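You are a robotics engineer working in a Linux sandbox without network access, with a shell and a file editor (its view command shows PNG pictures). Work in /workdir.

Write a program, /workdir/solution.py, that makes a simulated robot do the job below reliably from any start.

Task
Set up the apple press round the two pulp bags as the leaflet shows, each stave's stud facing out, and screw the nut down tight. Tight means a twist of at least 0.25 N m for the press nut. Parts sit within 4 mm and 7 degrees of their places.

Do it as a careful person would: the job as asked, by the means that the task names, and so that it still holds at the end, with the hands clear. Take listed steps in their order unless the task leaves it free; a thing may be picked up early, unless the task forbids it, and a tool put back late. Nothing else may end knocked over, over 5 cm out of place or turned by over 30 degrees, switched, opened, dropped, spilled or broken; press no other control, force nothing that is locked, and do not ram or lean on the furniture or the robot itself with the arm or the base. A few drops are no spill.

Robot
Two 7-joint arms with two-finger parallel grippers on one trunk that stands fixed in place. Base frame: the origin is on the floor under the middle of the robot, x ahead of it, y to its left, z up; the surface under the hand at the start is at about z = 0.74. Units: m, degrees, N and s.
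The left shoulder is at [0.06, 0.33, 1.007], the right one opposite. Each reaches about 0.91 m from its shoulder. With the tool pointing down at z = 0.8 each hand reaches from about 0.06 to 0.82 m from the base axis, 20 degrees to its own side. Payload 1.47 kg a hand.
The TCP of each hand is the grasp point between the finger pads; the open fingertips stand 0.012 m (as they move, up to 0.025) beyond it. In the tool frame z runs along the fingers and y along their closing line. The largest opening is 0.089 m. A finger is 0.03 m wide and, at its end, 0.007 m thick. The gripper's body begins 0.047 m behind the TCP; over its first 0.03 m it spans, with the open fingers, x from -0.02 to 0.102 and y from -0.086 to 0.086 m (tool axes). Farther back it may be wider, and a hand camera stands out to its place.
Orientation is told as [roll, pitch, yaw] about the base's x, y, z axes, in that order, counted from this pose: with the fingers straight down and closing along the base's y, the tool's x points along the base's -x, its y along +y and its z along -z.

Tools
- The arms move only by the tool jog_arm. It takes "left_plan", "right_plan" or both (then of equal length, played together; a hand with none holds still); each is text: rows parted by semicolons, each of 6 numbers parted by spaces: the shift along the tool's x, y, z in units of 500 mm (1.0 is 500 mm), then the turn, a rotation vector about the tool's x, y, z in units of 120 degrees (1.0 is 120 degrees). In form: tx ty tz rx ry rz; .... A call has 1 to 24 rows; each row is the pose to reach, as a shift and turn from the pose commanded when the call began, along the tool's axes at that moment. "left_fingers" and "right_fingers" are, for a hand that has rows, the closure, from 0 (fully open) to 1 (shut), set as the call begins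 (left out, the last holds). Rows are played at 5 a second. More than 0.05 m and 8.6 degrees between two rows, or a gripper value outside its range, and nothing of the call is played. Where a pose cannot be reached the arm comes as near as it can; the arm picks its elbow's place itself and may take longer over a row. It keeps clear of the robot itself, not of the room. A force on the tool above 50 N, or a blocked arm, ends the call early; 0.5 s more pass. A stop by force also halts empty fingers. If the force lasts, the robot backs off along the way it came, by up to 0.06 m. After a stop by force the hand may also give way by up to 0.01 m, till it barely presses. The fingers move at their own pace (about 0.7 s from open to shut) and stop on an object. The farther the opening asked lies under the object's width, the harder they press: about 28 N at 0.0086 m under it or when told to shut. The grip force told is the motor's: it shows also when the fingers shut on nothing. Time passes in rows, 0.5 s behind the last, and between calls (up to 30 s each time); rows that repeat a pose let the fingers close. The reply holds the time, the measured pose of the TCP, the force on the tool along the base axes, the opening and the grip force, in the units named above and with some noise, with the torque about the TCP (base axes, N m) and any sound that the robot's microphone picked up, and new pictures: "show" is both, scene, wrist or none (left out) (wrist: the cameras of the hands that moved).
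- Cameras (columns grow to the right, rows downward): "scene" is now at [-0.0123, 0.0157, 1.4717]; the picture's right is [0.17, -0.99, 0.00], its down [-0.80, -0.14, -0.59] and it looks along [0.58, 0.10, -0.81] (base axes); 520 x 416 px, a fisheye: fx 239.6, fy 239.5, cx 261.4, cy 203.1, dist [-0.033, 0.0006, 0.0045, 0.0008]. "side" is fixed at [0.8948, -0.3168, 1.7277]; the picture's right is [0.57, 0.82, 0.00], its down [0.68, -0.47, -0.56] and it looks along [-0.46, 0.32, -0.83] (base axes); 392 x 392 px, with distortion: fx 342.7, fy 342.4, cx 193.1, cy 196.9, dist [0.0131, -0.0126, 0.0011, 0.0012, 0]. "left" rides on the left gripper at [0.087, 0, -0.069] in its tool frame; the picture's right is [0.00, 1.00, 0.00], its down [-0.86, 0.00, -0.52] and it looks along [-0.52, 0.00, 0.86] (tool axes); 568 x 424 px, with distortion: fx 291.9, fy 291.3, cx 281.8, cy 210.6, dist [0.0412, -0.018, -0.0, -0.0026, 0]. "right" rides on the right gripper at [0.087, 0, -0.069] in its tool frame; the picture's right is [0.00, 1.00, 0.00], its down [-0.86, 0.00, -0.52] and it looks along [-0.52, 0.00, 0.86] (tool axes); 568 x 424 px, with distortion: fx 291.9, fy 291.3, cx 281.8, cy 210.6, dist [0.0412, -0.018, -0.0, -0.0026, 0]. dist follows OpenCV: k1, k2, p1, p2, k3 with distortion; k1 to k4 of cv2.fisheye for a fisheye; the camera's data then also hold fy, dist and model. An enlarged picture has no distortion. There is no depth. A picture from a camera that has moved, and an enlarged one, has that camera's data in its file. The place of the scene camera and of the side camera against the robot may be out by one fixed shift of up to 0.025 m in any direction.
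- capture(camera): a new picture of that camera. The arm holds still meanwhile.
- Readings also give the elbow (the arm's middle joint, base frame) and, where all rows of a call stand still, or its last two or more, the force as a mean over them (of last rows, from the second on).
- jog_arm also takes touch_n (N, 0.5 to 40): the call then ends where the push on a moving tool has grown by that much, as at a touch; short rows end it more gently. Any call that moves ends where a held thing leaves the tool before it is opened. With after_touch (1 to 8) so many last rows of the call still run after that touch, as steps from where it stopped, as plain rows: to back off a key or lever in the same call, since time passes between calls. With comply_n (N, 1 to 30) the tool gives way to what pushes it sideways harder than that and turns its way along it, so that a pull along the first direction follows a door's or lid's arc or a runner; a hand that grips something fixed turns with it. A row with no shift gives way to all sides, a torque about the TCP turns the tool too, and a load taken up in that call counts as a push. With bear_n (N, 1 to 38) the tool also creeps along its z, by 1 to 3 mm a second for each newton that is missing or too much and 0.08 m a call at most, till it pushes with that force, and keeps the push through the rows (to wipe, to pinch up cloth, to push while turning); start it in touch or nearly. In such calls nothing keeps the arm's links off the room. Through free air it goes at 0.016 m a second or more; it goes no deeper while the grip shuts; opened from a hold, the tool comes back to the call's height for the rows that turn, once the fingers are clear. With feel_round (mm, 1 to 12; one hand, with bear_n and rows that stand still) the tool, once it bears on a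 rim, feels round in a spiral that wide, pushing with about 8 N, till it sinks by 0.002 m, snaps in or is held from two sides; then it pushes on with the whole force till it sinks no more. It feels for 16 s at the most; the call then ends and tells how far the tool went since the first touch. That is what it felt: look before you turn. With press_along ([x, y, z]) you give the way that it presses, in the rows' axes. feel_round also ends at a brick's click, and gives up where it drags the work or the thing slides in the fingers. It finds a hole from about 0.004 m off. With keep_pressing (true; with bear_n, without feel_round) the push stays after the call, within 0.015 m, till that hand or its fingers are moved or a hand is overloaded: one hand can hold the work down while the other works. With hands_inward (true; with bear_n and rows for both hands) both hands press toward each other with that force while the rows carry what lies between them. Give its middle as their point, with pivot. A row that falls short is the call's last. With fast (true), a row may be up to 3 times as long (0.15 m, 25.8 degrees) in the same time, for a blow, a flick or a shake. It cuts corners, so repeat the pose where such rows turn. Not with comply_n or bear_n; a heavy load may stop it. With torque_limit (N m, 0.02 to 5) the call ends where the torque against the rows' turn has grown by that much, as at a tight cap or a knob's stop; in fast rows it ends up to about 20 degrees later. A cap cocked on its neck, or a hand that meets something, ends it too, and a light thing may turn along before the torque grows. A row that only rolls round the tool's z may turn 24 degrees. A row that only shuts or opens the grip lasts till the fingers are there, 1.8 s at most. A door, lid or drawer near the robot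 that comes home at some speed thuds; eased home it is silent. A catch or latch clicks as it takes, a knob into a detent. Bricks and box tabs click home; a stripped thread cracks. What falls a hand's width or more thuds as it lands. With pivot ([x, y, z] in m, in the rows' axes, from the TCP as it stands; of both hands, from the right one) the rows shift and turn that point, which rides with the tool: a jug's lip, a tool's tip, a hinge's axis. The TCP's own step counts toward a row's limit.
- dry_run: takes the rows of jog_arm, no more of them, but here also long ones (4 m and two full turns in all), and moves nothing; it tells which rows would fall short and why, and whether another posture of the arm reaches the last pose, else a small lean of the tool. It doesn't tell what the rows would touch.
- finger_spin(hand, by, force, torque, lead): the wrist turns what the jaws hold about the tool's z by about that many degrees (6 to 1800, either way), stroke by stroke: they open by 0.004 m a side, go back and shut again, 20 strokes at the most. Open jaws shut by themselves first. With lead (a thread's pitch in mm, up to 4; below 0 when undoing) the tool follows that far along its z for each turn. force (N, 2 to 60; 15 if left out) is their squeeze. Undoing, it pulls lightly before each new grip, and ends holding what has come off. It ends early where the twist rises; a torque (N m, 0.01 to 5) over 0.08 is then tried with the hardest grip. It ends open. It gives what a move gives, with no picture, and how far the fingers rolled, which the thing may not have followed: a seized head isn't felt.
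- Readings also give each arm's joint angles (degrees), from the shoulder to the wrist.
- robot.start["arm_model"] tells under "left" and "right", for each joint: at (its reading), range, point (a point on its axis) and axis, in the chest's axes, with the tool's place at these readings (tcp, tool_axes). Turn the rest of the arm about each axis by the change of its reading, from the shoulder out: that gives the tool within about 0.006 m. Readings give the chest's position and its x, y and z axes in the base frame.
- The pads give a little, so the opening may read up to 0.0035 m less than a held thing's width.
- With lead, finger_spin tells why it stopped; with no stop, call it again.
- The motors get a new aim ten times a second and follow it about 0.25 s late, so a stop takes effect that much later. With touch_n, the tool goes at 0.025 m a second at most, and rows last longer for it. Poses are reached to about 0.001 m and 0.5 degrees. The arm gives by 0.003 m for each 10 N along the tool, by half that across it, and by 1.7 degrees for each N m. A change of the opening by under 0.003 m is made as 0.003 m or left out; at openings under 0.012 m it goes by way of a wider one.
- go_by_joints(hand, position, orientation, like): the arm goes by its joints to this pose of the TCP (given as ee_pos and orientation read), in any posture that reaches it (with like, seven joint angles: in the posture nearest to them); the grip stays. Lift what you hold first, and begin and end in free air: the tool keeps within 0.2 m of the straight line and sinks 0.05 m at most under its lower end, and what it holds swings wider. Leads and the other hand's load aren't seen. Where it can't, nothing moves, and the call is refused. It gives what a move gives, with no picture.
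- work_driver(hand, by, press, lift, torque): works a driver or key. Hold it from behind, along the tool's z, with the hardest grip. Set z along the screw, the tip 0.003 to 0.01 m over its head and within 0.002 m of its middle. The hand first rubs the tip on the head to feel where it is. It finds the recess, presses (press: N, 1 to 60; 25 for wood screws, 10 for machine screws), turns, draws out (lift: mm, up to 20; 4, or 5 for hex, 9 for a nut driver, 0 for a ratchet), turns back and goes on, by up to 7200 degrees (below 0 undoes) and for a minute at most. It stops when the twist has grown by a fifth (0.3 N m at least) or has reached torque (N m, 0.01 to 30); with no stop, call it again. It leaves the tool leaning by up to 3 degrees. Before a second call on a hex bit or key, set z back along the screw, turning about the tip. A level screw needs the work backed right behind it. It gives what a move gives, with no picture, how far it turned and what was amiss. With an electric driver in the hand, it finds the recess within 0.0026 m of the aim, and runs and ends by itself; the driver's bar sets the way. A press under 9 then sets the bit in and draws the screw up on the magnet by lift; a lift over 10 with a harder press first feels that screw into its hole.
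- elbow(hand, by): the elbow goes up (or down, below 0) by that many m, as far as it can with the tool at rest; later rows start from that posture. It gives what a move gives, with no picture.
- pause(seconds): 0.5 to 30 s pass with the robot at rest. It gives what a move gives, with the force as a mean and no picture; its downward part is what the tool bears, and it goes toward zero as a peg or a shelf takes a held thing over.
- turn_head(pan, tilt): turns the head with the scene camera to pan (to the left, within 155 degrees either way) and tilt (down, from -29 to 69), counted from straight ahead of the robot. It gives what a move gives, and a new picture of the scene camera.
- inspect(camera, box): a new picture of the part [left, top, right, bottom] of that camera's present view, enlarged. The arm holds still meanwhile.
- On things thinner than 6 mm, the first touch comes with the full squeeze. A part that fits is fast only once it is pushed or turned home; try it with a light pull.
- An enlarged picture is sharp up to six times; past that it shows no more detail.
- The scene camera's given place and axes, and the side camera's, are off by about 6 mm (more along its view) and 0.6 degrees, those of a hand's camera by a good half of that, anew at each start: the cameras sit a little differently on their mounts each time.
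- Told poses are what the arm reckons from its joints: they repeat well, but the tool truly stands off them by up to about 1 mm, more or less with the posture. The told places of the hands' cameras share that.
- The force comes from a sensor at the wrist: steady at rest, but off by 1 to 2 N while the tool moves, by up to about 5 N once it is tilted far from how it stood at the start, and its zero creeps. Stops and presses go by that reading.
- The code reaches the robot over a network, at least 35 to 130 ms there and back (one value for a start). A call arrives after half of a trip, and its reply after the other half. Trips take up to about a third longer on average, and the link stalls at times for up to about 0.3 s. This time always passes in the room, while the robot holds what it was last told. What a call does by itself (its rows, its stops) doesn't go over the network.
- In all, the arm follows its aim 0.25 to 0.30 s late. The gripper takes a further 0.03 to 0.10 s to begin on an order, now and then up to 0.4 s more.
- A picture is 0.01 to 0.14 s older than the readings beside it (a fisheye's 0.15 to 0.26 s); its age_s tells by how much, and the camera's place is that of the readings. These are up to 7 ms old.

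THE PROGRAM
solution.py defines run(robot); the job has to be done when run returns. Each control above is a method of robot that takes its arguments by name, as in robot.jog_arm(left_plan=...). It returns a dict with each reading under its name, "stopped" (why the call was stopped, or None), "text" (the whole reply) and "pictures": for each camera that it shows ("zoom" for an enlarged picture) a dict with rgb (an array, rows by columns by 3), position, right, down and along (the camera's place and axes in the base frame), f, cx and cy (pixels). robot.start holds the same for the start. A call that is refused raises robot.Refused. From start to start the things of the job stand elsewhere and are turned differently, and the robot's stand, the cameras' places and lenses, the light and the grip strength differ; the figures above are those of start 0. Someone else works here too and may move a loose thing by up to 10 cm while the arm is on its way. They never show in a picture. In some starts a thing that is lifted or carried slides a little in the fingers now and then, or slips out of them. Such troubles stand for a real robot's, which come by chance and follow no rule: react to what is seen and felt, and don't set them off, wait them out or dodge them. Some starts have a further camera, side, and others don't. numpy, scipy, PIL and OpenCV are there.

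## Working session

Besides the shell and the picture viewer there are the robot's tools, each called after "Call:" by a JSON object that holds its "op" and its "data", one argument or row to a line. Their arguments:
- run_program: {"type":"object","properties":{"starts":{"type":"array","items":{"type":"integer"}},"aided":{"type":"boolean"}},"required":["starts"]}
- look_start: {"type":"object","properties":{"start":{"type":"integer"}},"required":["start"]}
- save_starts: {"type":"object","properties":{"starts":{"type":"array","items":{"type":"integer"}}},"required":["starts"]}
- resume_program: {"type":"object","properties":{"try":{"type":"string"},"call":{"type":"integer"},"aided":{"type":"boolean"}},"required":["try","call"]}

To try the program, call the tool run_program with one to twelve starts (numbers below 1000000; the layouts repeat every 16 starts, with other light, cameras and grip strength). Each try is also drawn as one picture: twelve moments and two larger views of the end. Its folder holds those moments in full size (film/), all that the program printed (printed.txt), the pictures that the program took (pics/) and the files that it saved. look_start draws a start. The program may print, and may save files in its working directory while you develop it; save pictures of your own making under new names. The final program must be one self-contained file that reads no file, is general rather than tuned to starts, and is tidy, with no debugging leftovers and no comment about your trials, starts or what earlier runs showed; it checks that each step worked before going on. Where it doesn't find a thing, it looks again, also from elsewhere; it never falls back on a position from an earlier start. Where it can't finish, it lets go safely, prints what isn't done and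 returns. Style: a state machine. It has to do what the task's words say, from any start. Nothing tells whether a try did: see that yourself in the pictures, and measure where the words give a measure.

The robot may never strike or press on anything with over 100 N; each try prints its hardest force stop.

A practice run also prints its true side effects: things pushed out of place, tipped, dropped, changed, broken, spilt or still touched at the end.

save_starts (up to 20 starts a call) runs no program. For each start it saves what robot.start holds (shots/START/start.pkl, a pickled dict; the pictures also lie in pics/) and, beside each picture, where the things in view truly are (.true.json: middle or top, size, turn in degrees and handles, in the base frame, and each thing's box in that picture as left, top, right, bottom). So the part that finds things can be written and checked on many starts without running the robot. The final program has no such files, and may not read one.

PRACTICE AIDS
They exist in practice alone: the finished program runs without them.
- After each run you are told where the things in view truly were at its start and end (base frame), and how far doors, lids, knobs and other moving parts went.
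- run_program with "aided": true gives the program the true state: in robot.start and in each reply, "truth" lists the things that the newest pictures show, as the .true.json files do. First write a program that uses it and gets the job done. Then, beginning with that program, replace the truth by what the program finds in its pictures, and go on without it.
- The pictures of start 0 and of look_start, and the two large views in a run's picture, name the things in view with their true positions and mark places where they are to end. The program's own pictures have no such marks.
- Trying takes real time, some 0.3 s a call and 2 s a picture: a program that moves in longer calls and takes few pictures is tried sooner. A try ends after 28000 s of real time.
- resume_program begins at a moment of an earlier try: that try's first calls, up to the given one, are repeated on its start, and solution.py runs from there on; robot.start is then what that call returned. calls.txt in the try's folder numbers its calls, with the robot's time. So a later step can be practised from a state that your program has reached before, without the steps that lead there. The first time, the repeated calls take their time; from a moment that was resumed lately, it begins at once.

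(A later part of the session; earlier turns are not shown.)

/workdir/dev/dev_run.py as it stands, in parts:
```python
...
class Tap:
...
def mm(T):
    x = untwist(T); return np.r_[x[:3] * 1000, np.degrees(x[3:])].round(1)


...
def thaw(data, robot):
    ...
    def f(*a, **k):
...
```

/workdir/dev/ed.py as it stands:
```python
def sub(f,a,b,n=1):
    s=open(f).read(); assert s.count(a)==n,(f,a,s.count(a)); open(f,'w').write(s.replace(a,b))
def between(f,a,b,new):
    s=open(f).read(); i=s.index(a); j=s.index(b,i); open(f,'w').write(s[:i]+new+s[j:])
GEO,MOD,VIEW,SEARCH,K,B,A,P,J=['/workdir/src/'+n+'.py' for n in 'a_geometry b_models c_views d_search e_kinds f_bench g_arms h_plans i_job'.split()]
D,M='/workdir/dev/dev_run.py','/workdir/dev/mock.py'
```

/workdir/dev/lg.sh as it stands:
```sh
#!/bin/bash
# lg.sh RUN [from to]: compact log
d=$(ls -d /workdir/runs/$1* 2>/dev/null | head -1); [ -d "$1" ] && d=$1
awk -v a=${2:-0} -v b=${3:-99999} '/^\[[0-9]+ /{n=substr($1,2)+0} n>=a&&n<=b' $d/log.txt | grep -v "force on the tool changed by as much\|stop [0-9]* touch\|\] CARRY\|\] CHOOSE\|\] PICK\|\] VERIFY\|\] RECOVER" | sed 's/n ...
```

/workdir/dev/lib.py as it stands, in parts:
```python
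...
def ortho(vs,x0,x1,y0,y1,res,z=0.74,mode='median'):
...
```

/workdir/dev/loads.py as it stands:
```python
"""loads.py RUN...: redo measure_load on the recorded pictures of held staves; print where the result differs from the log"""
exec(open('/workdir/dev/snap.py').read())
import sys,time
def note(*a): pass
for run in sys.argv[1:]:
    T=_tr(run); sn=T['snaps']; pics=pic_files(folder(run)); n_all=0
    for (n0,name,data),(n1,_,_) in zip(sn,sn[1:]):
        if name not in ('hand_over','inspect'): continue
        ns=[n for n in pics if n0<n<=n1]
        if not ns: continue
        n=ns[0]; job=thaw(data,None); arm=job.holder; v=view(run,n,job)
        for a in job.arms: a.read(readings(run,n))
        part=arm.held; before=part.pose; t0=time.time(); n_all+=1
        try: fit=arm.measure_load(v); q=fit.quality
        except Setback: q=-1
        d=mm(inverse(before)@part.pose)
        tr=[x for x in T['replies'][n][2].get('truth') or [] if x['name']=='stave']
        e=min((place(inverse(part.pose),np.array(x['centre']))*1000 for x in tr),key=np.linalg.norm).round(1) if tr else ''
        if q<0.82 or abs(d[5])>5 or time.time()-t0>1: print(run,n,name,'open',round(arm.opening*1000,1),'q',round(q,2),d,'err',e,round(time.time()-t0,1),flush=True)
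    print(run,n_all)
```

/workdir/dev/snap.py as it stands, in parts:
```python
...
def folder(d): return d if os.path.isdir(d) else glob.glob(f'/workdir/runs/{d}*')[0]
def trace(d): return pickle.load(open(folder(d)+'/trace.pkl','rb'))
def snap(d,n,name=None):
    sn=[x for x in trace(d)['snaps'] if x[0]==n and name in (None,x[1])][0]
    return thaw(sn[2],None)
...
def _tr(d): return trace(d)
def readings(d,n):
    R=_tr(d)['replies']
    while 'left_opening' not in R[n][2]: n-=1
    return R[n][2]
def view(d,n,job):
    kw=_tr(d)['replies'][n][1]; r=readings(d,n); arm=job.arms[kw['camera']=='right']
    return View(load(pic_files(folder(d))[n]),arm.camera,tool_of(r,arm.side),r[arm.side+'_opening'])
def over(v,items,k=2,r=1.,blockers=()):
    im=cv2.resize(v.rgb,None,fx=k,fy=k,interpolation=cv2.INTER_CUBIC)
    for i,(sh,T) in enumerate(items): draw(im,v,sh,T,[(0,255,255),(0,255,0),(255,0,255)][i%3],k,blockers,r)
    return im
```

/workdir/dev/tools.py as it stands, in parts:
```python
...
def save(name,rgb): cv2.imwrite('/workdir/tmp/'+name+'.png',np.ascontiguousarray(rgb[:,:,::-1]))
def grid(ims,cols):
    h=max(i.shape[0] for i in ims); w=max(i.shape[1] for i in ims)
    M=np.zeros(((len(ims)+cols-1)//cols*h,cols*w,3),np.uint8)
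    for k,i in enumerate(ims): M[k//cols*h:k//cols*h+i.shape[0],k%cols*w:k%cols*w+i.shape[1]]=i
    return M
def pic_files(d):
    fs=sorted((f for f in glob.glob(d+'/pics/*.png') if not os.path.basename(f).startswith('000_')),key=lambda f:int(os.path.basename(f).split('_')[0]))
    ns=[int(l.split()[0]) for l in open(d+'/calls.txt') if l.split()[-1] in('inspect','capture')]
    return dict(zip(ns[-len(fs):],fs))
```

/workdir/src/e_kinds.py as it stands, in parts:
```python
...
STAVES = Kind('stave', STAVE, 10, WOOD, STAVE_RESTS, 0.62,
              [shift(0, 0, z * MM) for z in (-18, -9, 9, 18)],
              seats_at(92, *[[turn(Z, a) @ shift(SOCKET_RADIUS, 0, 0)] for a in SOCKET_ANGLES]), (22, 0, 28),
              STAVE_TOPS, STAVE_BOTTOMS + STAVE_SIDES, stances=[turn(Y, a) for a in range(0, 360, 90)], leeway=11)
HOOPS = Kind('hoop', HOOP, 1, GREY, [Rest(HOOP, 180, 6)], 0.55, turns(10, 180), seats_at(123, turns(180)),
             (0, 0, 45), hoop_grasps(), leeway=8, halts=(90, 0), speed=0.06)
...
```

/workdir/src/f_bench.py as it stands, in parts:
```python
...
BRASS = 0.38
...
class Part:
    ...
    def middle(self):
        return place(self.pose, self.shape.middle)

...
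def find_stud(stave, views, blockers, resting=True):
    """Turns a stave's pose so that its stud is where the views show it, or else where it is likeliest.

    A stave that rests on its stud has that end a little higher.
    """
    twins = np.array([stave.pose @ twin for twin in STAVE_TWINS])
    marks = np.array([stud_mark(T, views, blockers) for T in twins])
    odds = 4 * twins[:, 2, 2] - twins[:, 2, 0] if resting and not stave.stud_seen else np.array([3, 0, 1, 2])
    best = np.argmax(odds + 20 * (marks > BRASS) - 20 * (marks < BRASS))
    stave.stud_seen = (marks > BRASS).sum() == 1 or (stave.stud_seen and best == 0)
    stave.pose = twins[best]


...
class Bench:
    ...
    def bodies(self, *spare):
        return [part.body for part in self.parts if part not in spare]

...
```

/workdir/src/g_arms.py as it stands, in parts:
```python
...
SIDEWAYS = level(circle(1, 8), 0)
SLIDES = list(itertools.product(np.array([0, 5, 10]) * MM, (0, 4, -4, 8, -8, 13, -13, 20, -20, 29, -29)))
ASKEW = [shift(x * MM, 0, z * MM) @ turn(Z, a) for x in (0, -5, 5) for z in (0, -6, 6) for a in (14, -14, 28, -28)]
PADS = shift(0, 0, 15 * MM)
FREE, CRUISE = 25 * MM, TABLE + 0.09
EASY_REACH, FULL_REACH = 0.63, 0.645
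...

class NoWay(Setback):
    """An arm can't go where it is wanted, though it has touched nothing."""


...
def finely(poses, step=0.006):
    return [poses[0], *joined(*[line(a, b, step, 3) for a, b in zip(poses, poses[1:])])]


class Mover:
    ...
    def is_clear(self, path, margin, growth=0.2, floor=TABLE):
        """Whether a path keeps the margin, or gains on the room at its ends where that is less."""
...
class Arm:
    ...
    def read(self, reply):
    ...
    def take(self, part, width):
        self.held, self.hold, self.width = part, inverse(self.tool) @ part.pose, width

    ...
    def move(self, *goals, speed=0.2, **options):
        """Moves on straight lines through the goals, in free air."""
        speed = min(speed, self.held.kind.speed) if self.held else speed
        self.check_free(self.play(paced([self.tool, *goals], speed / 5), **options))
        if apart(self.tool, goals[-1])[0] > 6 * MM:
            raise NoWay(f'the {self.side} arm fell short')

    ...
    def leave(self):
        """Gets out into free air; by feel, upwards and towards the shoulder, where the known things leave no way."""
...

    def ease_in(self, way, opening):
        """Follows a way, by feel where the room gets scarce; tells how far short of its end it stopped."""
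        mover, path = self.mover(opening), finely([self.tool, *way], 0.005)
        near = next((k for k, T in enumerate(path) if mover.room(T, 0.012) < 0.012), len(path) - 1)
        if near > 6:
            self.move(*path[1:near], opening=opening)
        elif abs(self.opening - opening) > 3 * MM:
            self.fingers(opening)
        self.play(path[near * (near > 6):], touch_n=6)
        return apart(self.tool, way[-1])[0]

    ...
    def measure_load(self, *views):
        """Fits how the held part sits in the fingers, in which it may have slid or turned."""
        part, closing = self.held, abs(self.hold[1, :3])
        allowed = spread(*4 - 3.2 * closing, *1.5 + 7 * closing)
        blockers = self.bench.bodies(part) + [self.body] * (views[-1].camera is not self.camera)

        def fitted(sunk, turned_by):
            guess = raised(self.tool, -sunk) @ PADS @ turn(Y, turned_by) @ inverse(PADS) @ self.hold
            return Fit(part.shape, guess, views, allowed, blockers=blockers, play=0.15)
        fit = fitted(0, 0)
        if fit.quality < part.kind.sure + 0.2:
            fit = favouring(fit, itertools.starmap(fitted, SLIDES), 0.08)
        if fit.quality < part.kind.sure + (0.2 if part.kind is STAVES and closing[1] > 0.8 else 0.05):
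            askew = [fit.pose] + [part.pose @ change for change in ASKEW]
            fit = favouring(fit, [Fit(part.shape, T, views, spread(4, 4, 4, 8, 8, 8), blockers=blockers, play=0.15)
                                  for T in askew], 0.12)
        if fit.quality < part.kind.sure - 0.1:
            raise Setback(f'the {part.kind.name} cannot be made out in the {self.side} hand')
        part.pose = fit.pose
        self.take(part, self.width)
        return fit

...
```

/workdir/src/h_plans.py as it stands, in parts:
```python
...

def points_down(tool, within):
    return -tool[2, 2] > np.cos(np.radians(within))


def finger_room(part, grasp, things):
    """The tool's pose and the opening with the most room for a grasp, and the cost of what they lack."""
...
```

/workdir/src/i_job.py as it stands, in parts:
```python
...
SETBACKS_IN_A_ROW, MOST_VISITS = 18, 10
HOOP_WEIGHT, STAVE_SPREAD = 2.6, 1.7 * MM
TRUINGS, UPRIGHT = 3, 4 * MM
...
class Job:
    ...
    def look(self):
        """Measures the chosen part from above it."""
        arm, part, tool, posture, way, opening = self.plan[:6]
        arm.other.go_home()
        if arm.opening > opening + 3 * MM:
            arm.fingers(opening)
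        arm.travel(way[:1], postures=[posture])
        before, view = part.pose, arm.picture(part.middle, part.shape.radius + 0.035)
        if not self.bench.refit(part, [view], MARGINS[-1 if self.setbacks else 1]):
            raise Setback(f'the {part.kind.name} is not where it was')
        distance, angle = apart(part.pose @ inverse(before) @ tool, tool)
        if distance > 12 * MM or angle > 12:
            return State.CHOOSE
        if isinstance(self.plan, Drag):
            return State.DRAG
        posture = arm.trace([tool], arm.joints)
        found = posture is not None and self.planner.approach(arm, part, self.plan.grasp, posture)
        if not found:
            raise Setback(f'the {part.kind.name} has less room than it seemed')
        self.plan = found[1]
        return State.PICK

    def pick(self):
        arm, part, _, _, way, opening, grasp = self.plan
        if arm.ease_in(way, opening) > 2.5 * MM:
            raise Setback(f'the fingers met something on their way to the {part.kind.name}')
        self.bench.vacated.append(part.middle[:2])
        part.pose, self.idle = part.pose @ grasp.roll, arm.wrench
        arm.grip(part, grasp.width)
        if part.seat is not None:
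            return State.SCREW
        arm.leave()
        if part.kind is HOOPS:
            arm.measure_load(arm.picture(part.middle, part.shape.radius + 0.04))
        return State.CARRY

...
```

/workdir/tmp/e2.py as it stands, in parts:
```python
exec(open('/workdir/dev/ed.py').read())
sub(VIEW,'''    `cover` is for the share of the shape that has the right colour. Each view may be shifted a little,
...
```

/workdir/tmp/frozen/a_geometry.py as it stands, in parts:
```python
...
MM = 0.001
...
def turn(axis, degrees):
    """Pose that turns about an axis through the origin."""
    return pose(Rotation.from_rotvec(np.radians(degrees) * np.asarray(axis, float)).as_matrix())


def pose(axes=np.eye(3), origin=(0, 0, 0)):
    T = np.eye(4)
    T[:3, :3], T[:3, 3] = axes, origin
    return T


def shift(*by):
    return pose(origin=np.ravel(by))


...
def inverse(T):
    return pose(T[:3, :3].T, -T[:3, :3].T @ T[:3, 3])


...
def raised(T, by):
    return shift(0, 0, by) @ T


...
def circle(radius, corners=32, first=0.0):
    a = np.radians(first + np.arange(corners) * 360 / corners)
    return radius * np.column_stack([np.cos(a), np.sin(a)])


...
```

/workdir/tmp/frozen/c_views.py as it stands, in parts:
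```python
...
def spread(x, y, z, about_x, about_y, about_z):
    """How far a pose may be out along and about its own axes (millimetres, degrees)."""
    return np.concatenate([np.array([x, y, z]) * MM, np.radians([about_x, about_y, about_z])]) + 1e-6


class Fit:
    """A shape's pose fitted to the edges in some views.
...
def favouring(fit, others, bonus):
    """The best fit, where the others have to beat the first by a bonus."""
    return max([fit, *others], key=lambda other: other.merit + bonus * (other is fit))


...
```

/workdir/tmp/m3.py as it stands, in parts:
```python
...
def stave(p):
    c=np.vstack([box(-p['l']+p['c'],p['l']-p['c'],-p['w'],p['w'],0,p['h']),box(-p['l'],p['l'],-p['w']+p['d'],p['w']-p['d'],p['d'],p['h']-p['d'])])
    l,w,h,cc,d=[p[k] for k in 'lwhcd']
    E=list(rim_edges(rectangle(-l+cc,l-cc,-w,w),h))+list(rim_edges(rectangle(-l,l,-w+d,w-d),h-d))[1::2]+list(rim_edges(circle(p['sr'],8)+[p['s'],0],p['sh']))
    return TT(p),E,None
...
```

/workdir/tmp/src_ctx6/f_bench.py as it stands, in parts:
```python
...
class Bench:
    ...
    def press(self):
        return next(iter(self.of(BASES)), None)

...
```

```bash
cd /workdir; W=170 sh dev/lg.sh 037_start233 108 170 | head -50
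cat > tmp/t1.py <<'E'
exec(open('/workdir/dev/snap.py').read())
def show(run, n, name='hand_over'):
    n0=[x[0] for x in _tr(run)['snaps'] if x[0]<n and x[1]==name][-1]
    job=snap(run,n0,name); arm=job.holder; v=view(run,n,job)
    r=readings(run,n); 
    for a in job.arms: a.read(r)
    part=arm.held
    blockers=job.bench.bodies(part)+[arm.body]
    out=[]
    for roll in (0,15,-15,30,-30):
        best=max((Fit(STAVE,part.pose@shift(x*MM,0,z*MM)@turn(Z,roll),[v],spread(4,4,4,8,8,8),blockers=blockers,play=0.15) for x in (0,-5,5,10) for z in (0,-6,6)),key=lambda f:f.quality)
        out.append(best)
    b=max(out,key=lambda f:f.quality); print(n,round(b.quality,2),mm(inverse(part.pose)@b.pose))
    return over(v,[(STAVE,part.pose),(STAVE,b.pose)],k=1,blockers=[arm.body])
ims=[show('037_start233',n) for n in (121,126,131,136,142,154)]
save('a',grid(ims,3))
E
python3 tmp/t1.py
```

```text
 seated stave True q 0.879 n 108.0 [0.6 0.1 0.3 0.8 -0.1 0.1]
[111 t=235,83] LOOK Pick r stave at [425 -437 747] tip [-18 0 -4] z [-0.08 -0.02 -1. ] o0.039 way 2
 stud False flip 0 [nan nan 0.03 0.04]
 refit stave True q 0.875 c 0.964 n 101.0 [-0. -0. -0.4 0.1 0.1 -0. ]
 ease [0.1 -0.1 -0. -0.1 -0.2 0. ] [-0.3 0.5 -0.2]
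 grip 29.9 [-0.4 0.5 0. ] [0.4 0.2 -0.4]
[117 t=249,89] HAND_OVER HandOver r stave at [425 -438 866] tip [444 -255 954] z [-0.46 0.78 -0.42]
 load stave setback q 0.46 n 92.0 [-1.5 -0.8 -2.2 0.4 2.2 -4.8]
 SETBACK the stave cannot be made out in the right hand
[122 t=263,95] HAND_OVER HandOver r stave at [433 -237 949] tip [444 -256 953] z [-0.5 0.78 -0.36]
 load stave setback q 0.513 n 91.0 [-1.8 0.7 -0.2 0.2 2.9 -3.9]
 SETBACK the stave cannot be made out in the right hand
[127 t=280,101] HAND_OVER HandOver r stave at [434 -237 949] tip [451 -249 953] z [-0.83 0.43 -0.36]
 load stave q 0.631 n 106.0 [7. 0.3 -8.6 3.1 3.2 3.4]
 stud False flip 180 [nan -0.1 0.02 0. ]
[131 t=294,107] HAND_OVER HandOver r stave at [433 -241 941] tip [431 132 974] z [0.05 0.2 -0.98]
 load stave q 0.697 n 107.0 [-2. -0.5 1.5 2. 0.4 8.8]
 stud False flip 180 [nan -0.01 0.06 0.12]
[136 t=311,114] HAND_OVER HandOver r stave at [435 140 953] tip [451 -244 970] z [-0.71 0.3 -0.63]
 load stave q 0.582 n 107.0 [-0.5 -0.1 0.5 -0.4 -0.6 -0. ]
 stud False flip 180 [nan 0.1 -0.01 0.17]
[142 t=330,119] HAND_OVER HandOver r stave at [436 -240 952] tip [448 -248 971] z [-0.53 0.15 -0.84]
 load stave q 0.691 n 107.0 [0.2 -0. -2.1 -0. -0.4 0.9]
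 stud True flip 180 [0.64 0.13 -0.02 nan]
[148 t=348,125] HAND_OVER HandOver r stave at [433 -240 947] tip [447 -244 972] z [-0.48 0.29 -0.83]
 load stave q 0.734 n 112.0 [4.2 -2.5 1.1 0.1 3.1 -0.5]
 stud True flip 0 [0.64 0.12 nan 0.02]
 ease [-0.3 -0. 0.4 -0.1 0.1 0.4] [-0.8 0.8 -0.2]
 grip 9.9 [0. 2.8 0.4] [-1.4 -1.8 -0.6]
[159 t=377,125] LINE_UP Placing l stave at [432 -238 943] tip [530 12 893] z [0.36 0. -0.93] o0.02 seat 2
 REFUSED go_by_joints it found no way there; nothing moved
 load stave q 0.839 n 93.0 [0. 0.9 4. -2.6 0.1 0. ]
 press press base q 0.905 n 267.0 [-0.1 0.4 -0.4 -0. 0. 0. ]
[164 t=389,126] INSPECT 
 load stave q 0.848 n 109.0 [0.3 2. 0.9 -1. -0.1 -0.4]
 stud True flip 0 [0.73 0.06 nan nan]
[169 t=399,127] HAND_OVER HandOver l stave at [434 137 951] tip [434 195 933] z [-0.15 -0.99 0. ]
 load stave q 0.884 n 119.0 [-0.3 -0.6 -0.1 0. -0. 0.1]
 stud True flip 0 [0.7 0.18 -0.02 0.06]
 ease [-0.6 1.1 -0.3 0.2 0.2 -0.3] [-0.3 -0.2 -0.6]
 grip 9.9 [0.2 0.2 -0.6] [-1.8 1.1 0.4]
121 0.74 [ 8.  -1.  -0.4 -0.8  3.7  1. ]
126 0.77 [ 8.4 -0.3 -2.  -0.2  3.8  0.1]
131 0.83 [ 8.1 -0.4 -2.4 -0.3  3.7  0.3]
136 0.84 [-0.7 -0.6 -7.2  2.9  0.5  3.7]
142 0.71 [ 0.   1.2  6.9  2.7 -0.4 -2.2]
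154 0.86 [ 4.  -1.3  5.3 -3.2  2.7 -1.5]
```

View /workdir/tmp/a.png

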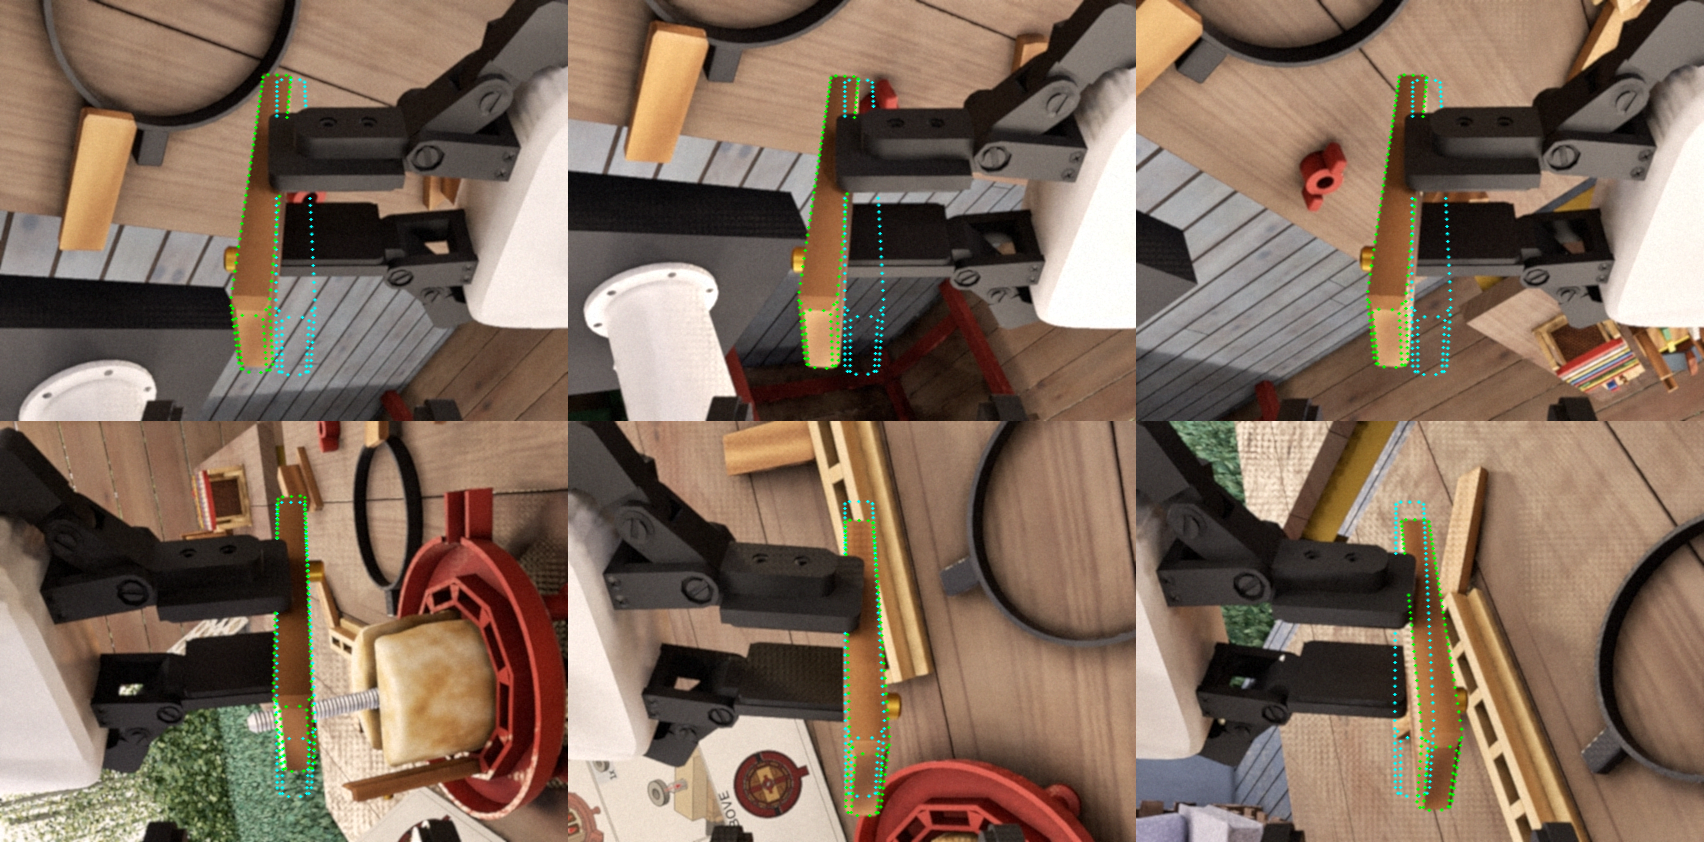

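```bash
cd /workdir; cat > /tmp/e.py <<'E'
exec(open('/workdir/dev/ed.py').read())
between(A,"        def fitted(sunk, turned_by):","        if fit.quality < part.kind.sure - 0.1:","""        def fitted(guesses, allowed):
            return [Fit(part.shape, T, views, allowed, blockers=blockers, play=0.15) for T in guesses]
        fit, = fitted([part.pose], allowed)
        if fit.quality < part.kind.sure + 0.2:
            ways = [-Z] if points_down(self.tool, 25) else [-Z, self.tool[:3, 2]]
            slid = [shift(by * way) @ self.tool @ T @ self.hold for way in ways for by in SLIDES for T in TWISTS]
            fit = favouring(fit, fitted(slid, allowed), 0.08)
        if fit.quality < part.kind.sure + (0.2 if part.kind is STAVES and closing[1] > 0.8 else 0.05):
            fit = favouring(fit, fitted([fit.pose @ change for change in ASKEW], spread(4, 4, 4, 8, 8, 8)), 0.1)
""")
between(A,"SLIDES = ","FREE, CRUISE","""# How a part may have moved in the fingers: slid, turned about the pads' middle, or been caught askew.
SLIDES = np.array([0, 5, 10]) * MM
TWISTS = [shift(0, 0, 15 * MM) @ turn(Y, a) @ shift(0, 0, -15 * MM) for a in (0, 4, -4, 8, -8, 13, -13, 20, -20, 29, -29)]
ASKEW = [shift(x * MM, 0, z * MM) @ turn(Z, a) for x in (0, -5, 5) for z in (0, -6, 6) for a in (0, 14, -14, 28, -28)]
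""")
sub(A,"class NoWay(Setback):",'''def points_down(tool, within):
    return -tool[2, 2] > np.cos(np.radians(within))


class NoWay(Setback):''')
sub(P,'''def points_down(tool, within):
    return -tool[2, 2] > np.cos(np.radians(within))


''','')
E
python3 /tmp/e.py; grep -n PADS src/*; sed -i 's/if q<0.82 or abs(d\[5\])>5 or time.time()-t0>1/if q<0.7 or abs(d[5])>5 or np.linalg.norm(d[:3])>5 or (len(e) and np.linalg.norm(abs(e)-[2.6,0,0])>3)/' dev/loads.py
python3 dev/loads.py 037_start225 037_start233 037_start213 037_start222 037_start238 2>&1 > tmp/l1.txt &
python3 dev/loads.py 037_start224 037_start227 037_start228 037_start232 037_start239 2>&1 > tmp/l2.txt; wait; cat tmp/l1.txt tmp/l2.txt | cut -c5-
```

```text
start225 297 hand_over open 31.3 q 0.89 [ -1.3  -1.1  -1.2   0.5   0.9 -17. ] err [ 4.6  2.  -0.6] 0.8
start225 303 hand_over open 31.3 q 0.89 [ 4.8  4.4 -0.   2.3 -0.6 27. ] err [-3.3  0.1 -0.7] 0.7
start225 310 hand_over open 31.3 q 0.84 [ 4.2  4.7 -0.5  2.6 -0.6 26.7] err [-2.7  0.1  0.2] 0.8
start225 316 hand_over open 31.0 q 0.91 [  5.7  -1.6   0.7   1.    0.5 -26. ] err [-1.9 -1.1 -1.7] 0.8
start225 321 hand_over open 31.0 q 0.91 [  5.6  -1.8   1.2   0.9   0.5 -25.9] err [-1.1 -1.2 -1.1] 0.7
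start225 326 hand_over open 31.0 q 0.91 [  5.9  -2.3   0.7   0.9   0.6 -25.4] err [-1.9 -0.8 -1.2] 0.7
start225 331 hand_over open 31.0 q 0.91 [  6.6  -2.7   0.5   1.1   0.7 -25.6] err [-2.2 -0.6 -0.3] 0.7
start225 19
start233 121 hand_over open 29.9 q 0.75 [ 8.2 -0.1 -2.5 -0.4  3.7  0.2] err [ 1.9 -0.3  0.6] 0.7
start233 126 hand_over open 29.9 q 0.76 [ 8.5 -0.1 -2.2 -0.3  3.8  0.1] err [ 2.1 -0.1  0.4] 0.8
start233 131 hand_over open 29.9 q 0.84 [ 8.2 -0.1 -2.7 -0.4  3.7  0.2] err [2.1 0.6 1.3] 0.4
start233 136 hand_over open 29.9 q 0.79 [-0.8  0.2 -5.3  0.7  0.5  3.9] err [-2.4  0.6 -1.8] 0.6
start233 142 hand_over open 29.9 q 0.71 [ 0.   1.1  7.   2.7 -0.4 -2.2] err [-2.7 -1.1  0.5] 0.8
start233 148 hand_over open 29.9 q 0.87 [-0.2  0.8 -7.9  3.1 -0.2  2.5] err [-2. -1. -0.] 0.8
start233 154 hand_over open 29.9 q 0.86 [ 4.1 -1.9  4.6 -3.   2.7 -1.4] err [1.3 2.  1. ] 0.8
start233 381 hand_over open 30.4 q 0.73 [ 2.  -0.7 -0.4  0.2  0.1 -6.5] err [ 1.9  0.4 -0.5] 0.7
start233 21
start213 12
start222 244 hand_over open 30.4 q 0.84 [ 1.5 -2.  -0.2 -0.6 -0.1 -5.6] err [ 2.1  1.  -0.1] 0.8
start222 10
start238 11
start224 88 hand_over open 29.9 q 0.81 [ 3.9  0.4 -4.3  0.3  0.8 -0.1] err [ 2.6  0.4 -0.2] 0.7
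start224 103 inspect open 9.9 q 0.92 [ 0.3 -0.4 -5.1 -1.9 -0.3  0.1] err [ 3.4  0.3 -1.2] 0.2
start224 229 hand_over open 29.9 q 0.9 [ 5.7 -0.1 -1.6 -0.1  0.7  1. ] err [ 4.3 -1.  -0.6] 0.4
start224 14
start227 88 hand_over open 30.0 q 0.83 [ 6.2  0.  -1.9 -0.1  3.2 -0. ] err [ 3.3 -0.9 -1.8] 0.5
start227 341 hand_over open 30.8 q 0.89 [ 1.1  0.1  3.1 -0.1  0.  13. ] err [ 2.1 -0.7 -1.7] 0.8
start227 11
start228 10
start232 10
start239 227 hand_over open 30.0 q 0.83 [ 5.  -1.1 -0.6  0.7 -0.   1.2] err [ 3.4 -0.7 -0.4] 0.4
start239 11
```

```bash
cd /workdir; cat dev/top.py | head -30; cat dev/drops.py; python3 dev/drops.py 03 2>&1 | tail -20 | cut -c1-220
```

```text
def top(job,extra=(),scale=900,box=(0.15,0.9,-0.7,0.7)):
    x0,x1,y0,y1=box; im=np.full((int((x1-x0)*scale),int((y1-y0)*scale),3),255,np.uint8)
    px=lambda P: np.column_stack([(y1-P[:,1])*scale,(x1-P[:,0])*scale]).astype(np.int32)
    for sh,T,col in [(p.shape,p.pose,(0,0,0) if p.seat is None else (150,150,150)) for p in job.bench.parts]+[(s,T,(255,0,0)) for s,T in extra]:
        for pc in sh.pieces: cv2.polylines(im,[cv2.convexHull(px(place(T,pc)))],True,col,1,cv2.LINE_AA)
    return im
def why(job,part):
    out=collections.Counter()
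    for arm in job.arms:
        for g in part.kind.grasps:
            if not points_down(part.pose@g.pose,60): continue
            (q,),(c,)=arm.chain.postures([part.pose@g.pose],arm.joints)
            things=job.bench.bodies(part); cost,found=finger_room(part,g,things)
            r='room' if not found else 'reach' if c==np.inf else 'links' if not arm.links_are_free(q) else 'in' if not arm.way_out(Mover(found[1],things+[part.body]),found[0],q) else 'out' if not arm.way_out(Mover(g.width,things,[(part.shape,inverse(found[0])@part.pose)]),found[0],q) else 'OK'
            out[arm.side[0]+':'+r]+=1
    return dict(out)
"""drops.py PREFIX...: where and when held things left the hand, and moves by the other person"""
exec(open('/workdir/dev/snap.py').read())
for f in sorted(joined(*[glob.glob(f'/workdir/runs/{p}*/trace.pkl') for p in sys.argv[1:]])):
    run=f.split('/')[-2]
    try: tr=_tr(run)
    except Exception: continue
    R=tr['replies']; S=tr['snaps']; L=open(f.replace('trace.pkl','log.txt')).read().splitlines()
    for i,l in enumerate(L):
        if 'SETBACK' in l and ' left the ' in l:
            side=l.split()[-2]; n=int([x for x in L[i:] if x.startswith('[')][0].split()[0][1:])
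            g=max(k for k in range(1,n) if k in R and side+'_opening' in R[k][2] and R[k][1].get(side+'_fingers')==1)
            st=[x for x in L[:i] if x.startswith('[')][-1].split()[3]
            p=lambda k:(np.array(readings(run,k)[side+'_ee_pos'])*1000).round().astype(int)
            job=thaw([s for s in S if s[0]<n][-1][2],None); c=job.bench.press.pose[:3,3]*1000
            print(run,l.split('SETBACK the ')[1].split(' left')[0],st,R[n][0],'call',n,'grip',g,'dt',round(readings(run,n)['t']-readings(run,g)['t'],1),'from',(p(g)-c).round(),'via',(p(n-1)-c).round(),'to',(p(n)-c).round(),(R[n][2].get('stopped') or '')[:30])
    _tr.cache_clear()
033_start212 nut PICK jog_arm call 550 grip 549 dt 1.5 from [-198. -102.   29.] via [-198. -102.   29.] to [-199. -102.  113.] stopped in row 5 (left hand): 
033_start214 nut PICK jog_arm call 647 grip 646 dt 1.6 from [-212. -128.   28.] via [-212. -128.   28.] to [-212. -128.  124.] stopped in row 5 (right hand):
034_start218 stave INSPECT go_by_joints call 340 grip 332 dt 19.5 from [ 106. -247.   33.] via [ -34. -124.  287.] to [-105. -214.  219.] stopped (right hand): the held
034_start226 washer LINE_UP go_by_joints call 474 grip 471 dt 5.3 from [-206.  -47.   26.] via [-101.  -42.  264.] to [ -2.   2. 262.] stopped (left hand): the held 
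037_start238 stave PICK jog_arm call 349 grip 348 dt 2.1 from [-215.  153.   28.] via [-215.  153.   28.] to [-215.  153.  148.] stopped in row 8 (right hand):
```

```bash
cd /workdir; cat > tmp/t2.py <<'E'
exec(open('/workdir/dev/snap.py').read())
ims=[]
for run in ['037_start238','037_start233','037_start225','037_start213']:
    sn=[s for s in _tr(run)['snaps'] if s[1]=='choose'][0]; job=thaw(sn[2],None)
    pics=pic_files(folder(run)); vs=[view(run,n,job) for n in pics if 0<n<=sn[0] and _tr(run)['replies'][n][0]=='capture']
    for v in vs: v.tag=''
    c=job.bench.press.pose[:3,3]; print(run,c, min(p.middle[0] for p in job.bench.parts))
    im=ortho(vs,c[0]-0.4,c[0]+0.55,c[1]-0.85,c[1]+0.85,0.002)
    for p in job.bench.parts:
        cv2.circle(im,(int((c[1]+0.85-p.middle[1])/0.002),int((c[0]+0.55-p.middle[0])/0.002)),3,(0,255,255),-1)
    ims.append(im)
save('a',grid(ims,2))
E
python3 tmp/t2.py
```

```text
037_start238 [0.48 0.   0.74] 0.245107623467807
037_start233 [ 0.53 -0.05  0.74] 0.308067493934195
037_start225 [ 0.54 -0.1   0.74] 0.31266040379482496
037_start213 [0.48 0.1  0.74] 0.24729174775057963
```

View /workdir/tmp/a.png

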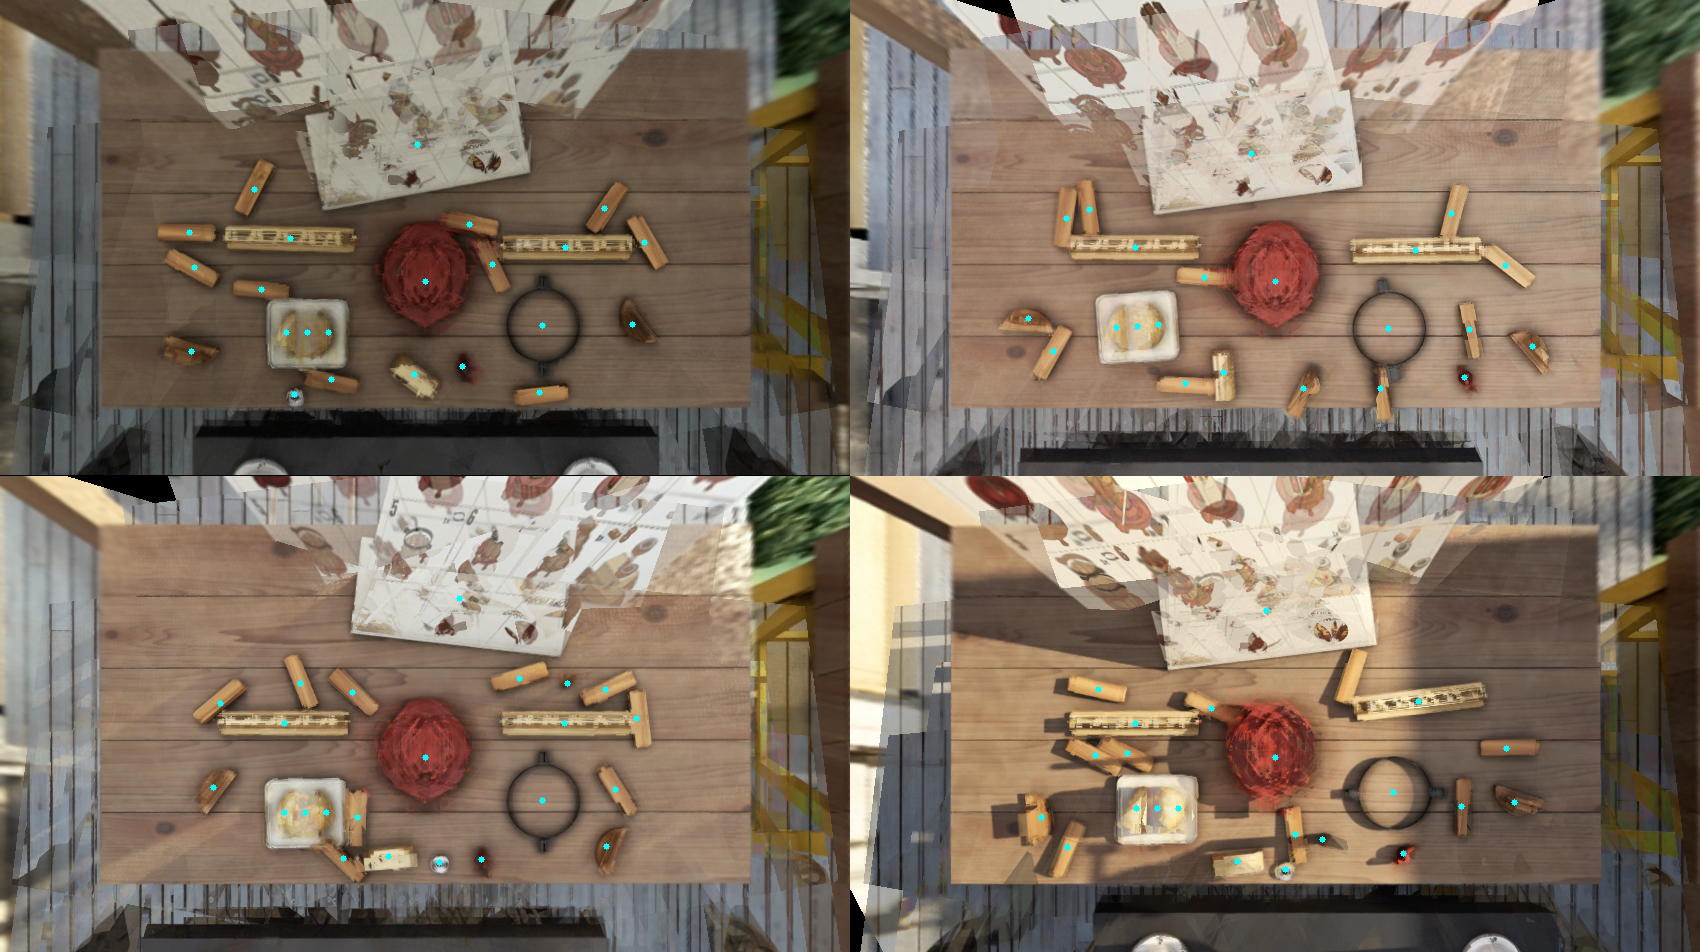

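```bash
cd /workdir; cat > /tmp/e.py <<'E'
exec(open('/workdir/dev/ed.py').read())
sub(A,"    def ease_in(self, way, opening):",'''    def lift_inwards(self, distance):
        """Lifts the load aslant and away from the robot where there is room, to carry it well over the bench."""
        mover, bend = self.mover(), raised(self.tool, 0.015)
        for share, aside in itertools.product((1, 0.6), (0, 35, -35)):
            way = [bend, shift(share * distance * turn(Z, aside)[:3, 0] + 0.045 * Z) @ bend]
            if (mover.is_clear([*finely([self.tool, *way]), self.tool], 0.012, 0.15)
                    and self.trace(way, self.joints, easily=True) is not None):
                self.move(*way, speed=0.12)
                return

    def ease_in(self, way, opening):''')
sub(J,"""        arm.leave()
        if part.kind is HOOPS:
            arm.measure""","""        if (outwards := self.bench.press.pose[0, 3] - part.middle[0]) > NEAR_EDGE:
            arm.lift_inwards(min(0.1, outwards - NEAR_EDGE + 0.04))
        arm.leave()
        if part.kind is HOOPS:
            arm.measure""")
sub(J,"HOOP_WEIGHT, STAVE_SPREAD","# Things that lie this far before the press are near the bench's edge.\nNEAR_EDGE = 0.16\nHOOP_WEIGHT, STAVE_SPREAD")
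sub(J,"MARGINS[-1 if self.setbacks else 1])","MARGINS[-1] if self.setbacks else 0)")
sub(B,"""    best = np.argmax(odds + 20 * (marks > BRASS) - 20 * (marks < BRASS))
    stave.stud_seen = (marks > BRASS).sum() == 1 or""","""    limit = np.fmax.reduce(marks - 0.2, initial=BRASS)
    best = np.argmax(odds + 20 * (marks > limit) - 20 * (marks < limit))
    stave.stud_seen = (marks > limit).sum() == 1 or""")
E
python3 /tmp/e.py
cat > tmp/t3.py <<'E'
exec(open('/workdir/dev/snap.py').read())
import time
for f in sorted(glob.glob('/workdir/runs/037*')):
    out=[]
    for n,name,data in trace(f)['snaps']:
        if name!='pick': continue
        job=thaw(data,None); arm,part,tool,posture,way,opening,grasp=job.plan
        o=job.bench.press.pose[0,3]-part.middle[0]
        if o<=NEAR_EDGE: continue
        arm.joints=arm.trace([tool],arm.joints); arm.tool=tool; arm.opening=grasp.width; arm.take(part,grasp.width)
        got=[]; arm.move=lambda *w,**k: got.append(w[-1])
        t0=time.time(); arm.lift_inwards(min(0.1,o-NEAR_EDGE+0.04))
        out.append(f"{part.kind.name[:3]}{o*100:.0f}:{((got[0]-tool)[:2,3]*100).round().astype(int).tolist() if got else None}")
    print(f[-3:],' '.join(out))
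E
python3 tmp/t3.py
```

```text
213 sta18:[6, 0] sta19:[7, 0] sta17:None bri22:[8, 6] was24:[8, 6] nut20:[8, 0]
222 sta24:[10, 0] sta21:[9, 0] sta18:[6, 0] bri20:[4, 3] was24:[10, 0] nut18:[5, -4]
224 hal18:[6, 0] bri22:[8, 6] was22:[8, -6] nut23:[10, 0]
225 sta21:None hal19:[7, 0] hal17:[5, 0] bri21:[7, 5] was22:[8, -6] nut22:[10, 0]
227 sta26:[10, 0] bri22:[8, 6] was17:None nut19:[6, -4]
228 hal18:[6, 0] bri23:[10, 0] was19:[3, -2] nut20:[8, 0] nut19:[6, -4]
232 sta17:[5, 0] sta20:[8, 0] sta17:[5, 0] bri19:[6, 4] was18:[3, -2]
233 sta22:None sta23:[10, 0] sta23:[10, 0] bri20:[6, 4] was22:[5, -3] nut20:[8, 0]
238 sta23:[10, 0] sta21:[9, 0]
239 sta17:[5, 0] sta25:[10, 0] sta22:[10, 0] bri21:[7, 5] was25:[8, 6] nut23:[10, 0]
```

```bash
cd /workdir; cat dev/mocks.sh; sh dev/mocks.sh 21 23; tail -n 6 tmp/m21.out tmp/m23.out | cut -c1-200
```

```text
#!/bin/bash
# mocks.sh n n ...: runs mock episodes two at a time in the background on a frozen copy of the sources
cd /workdir; export OMP_NUM_THREADS=1
rm -rf tmp/frozen; cp -r src tmp/frozen; export SRC=/workdir/tmp/frozen
( printf '%s\n' "$@" | nice xargs -P 2 -I{} sh -c 'python3 dev/mock.py {} > "tmp/m$(echo {} | cut -d" " -f1).out" 2>&1' ) > /dev/null 2>&1 &
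==> tmp/m21.out <==
HAND_OVER: the stave has slid in the fingers
The press is set up and the nut is tight.
MOCK 21 t 867 cpu 180 hits 0 bad [] states {'survey': 0, 'drag': 0, 'set_down': 0, 'hand_over': 11, 'recover': 1}

==> tmp/m23.out <==
The press is set up and the nut is tight.
MOCK 23 t 898 cpu 204 hits 0 bad [] states {'survey': 1, 'drag': 1, 'set_down': 0, 'hand_over': 9, 'recover': 0}
```

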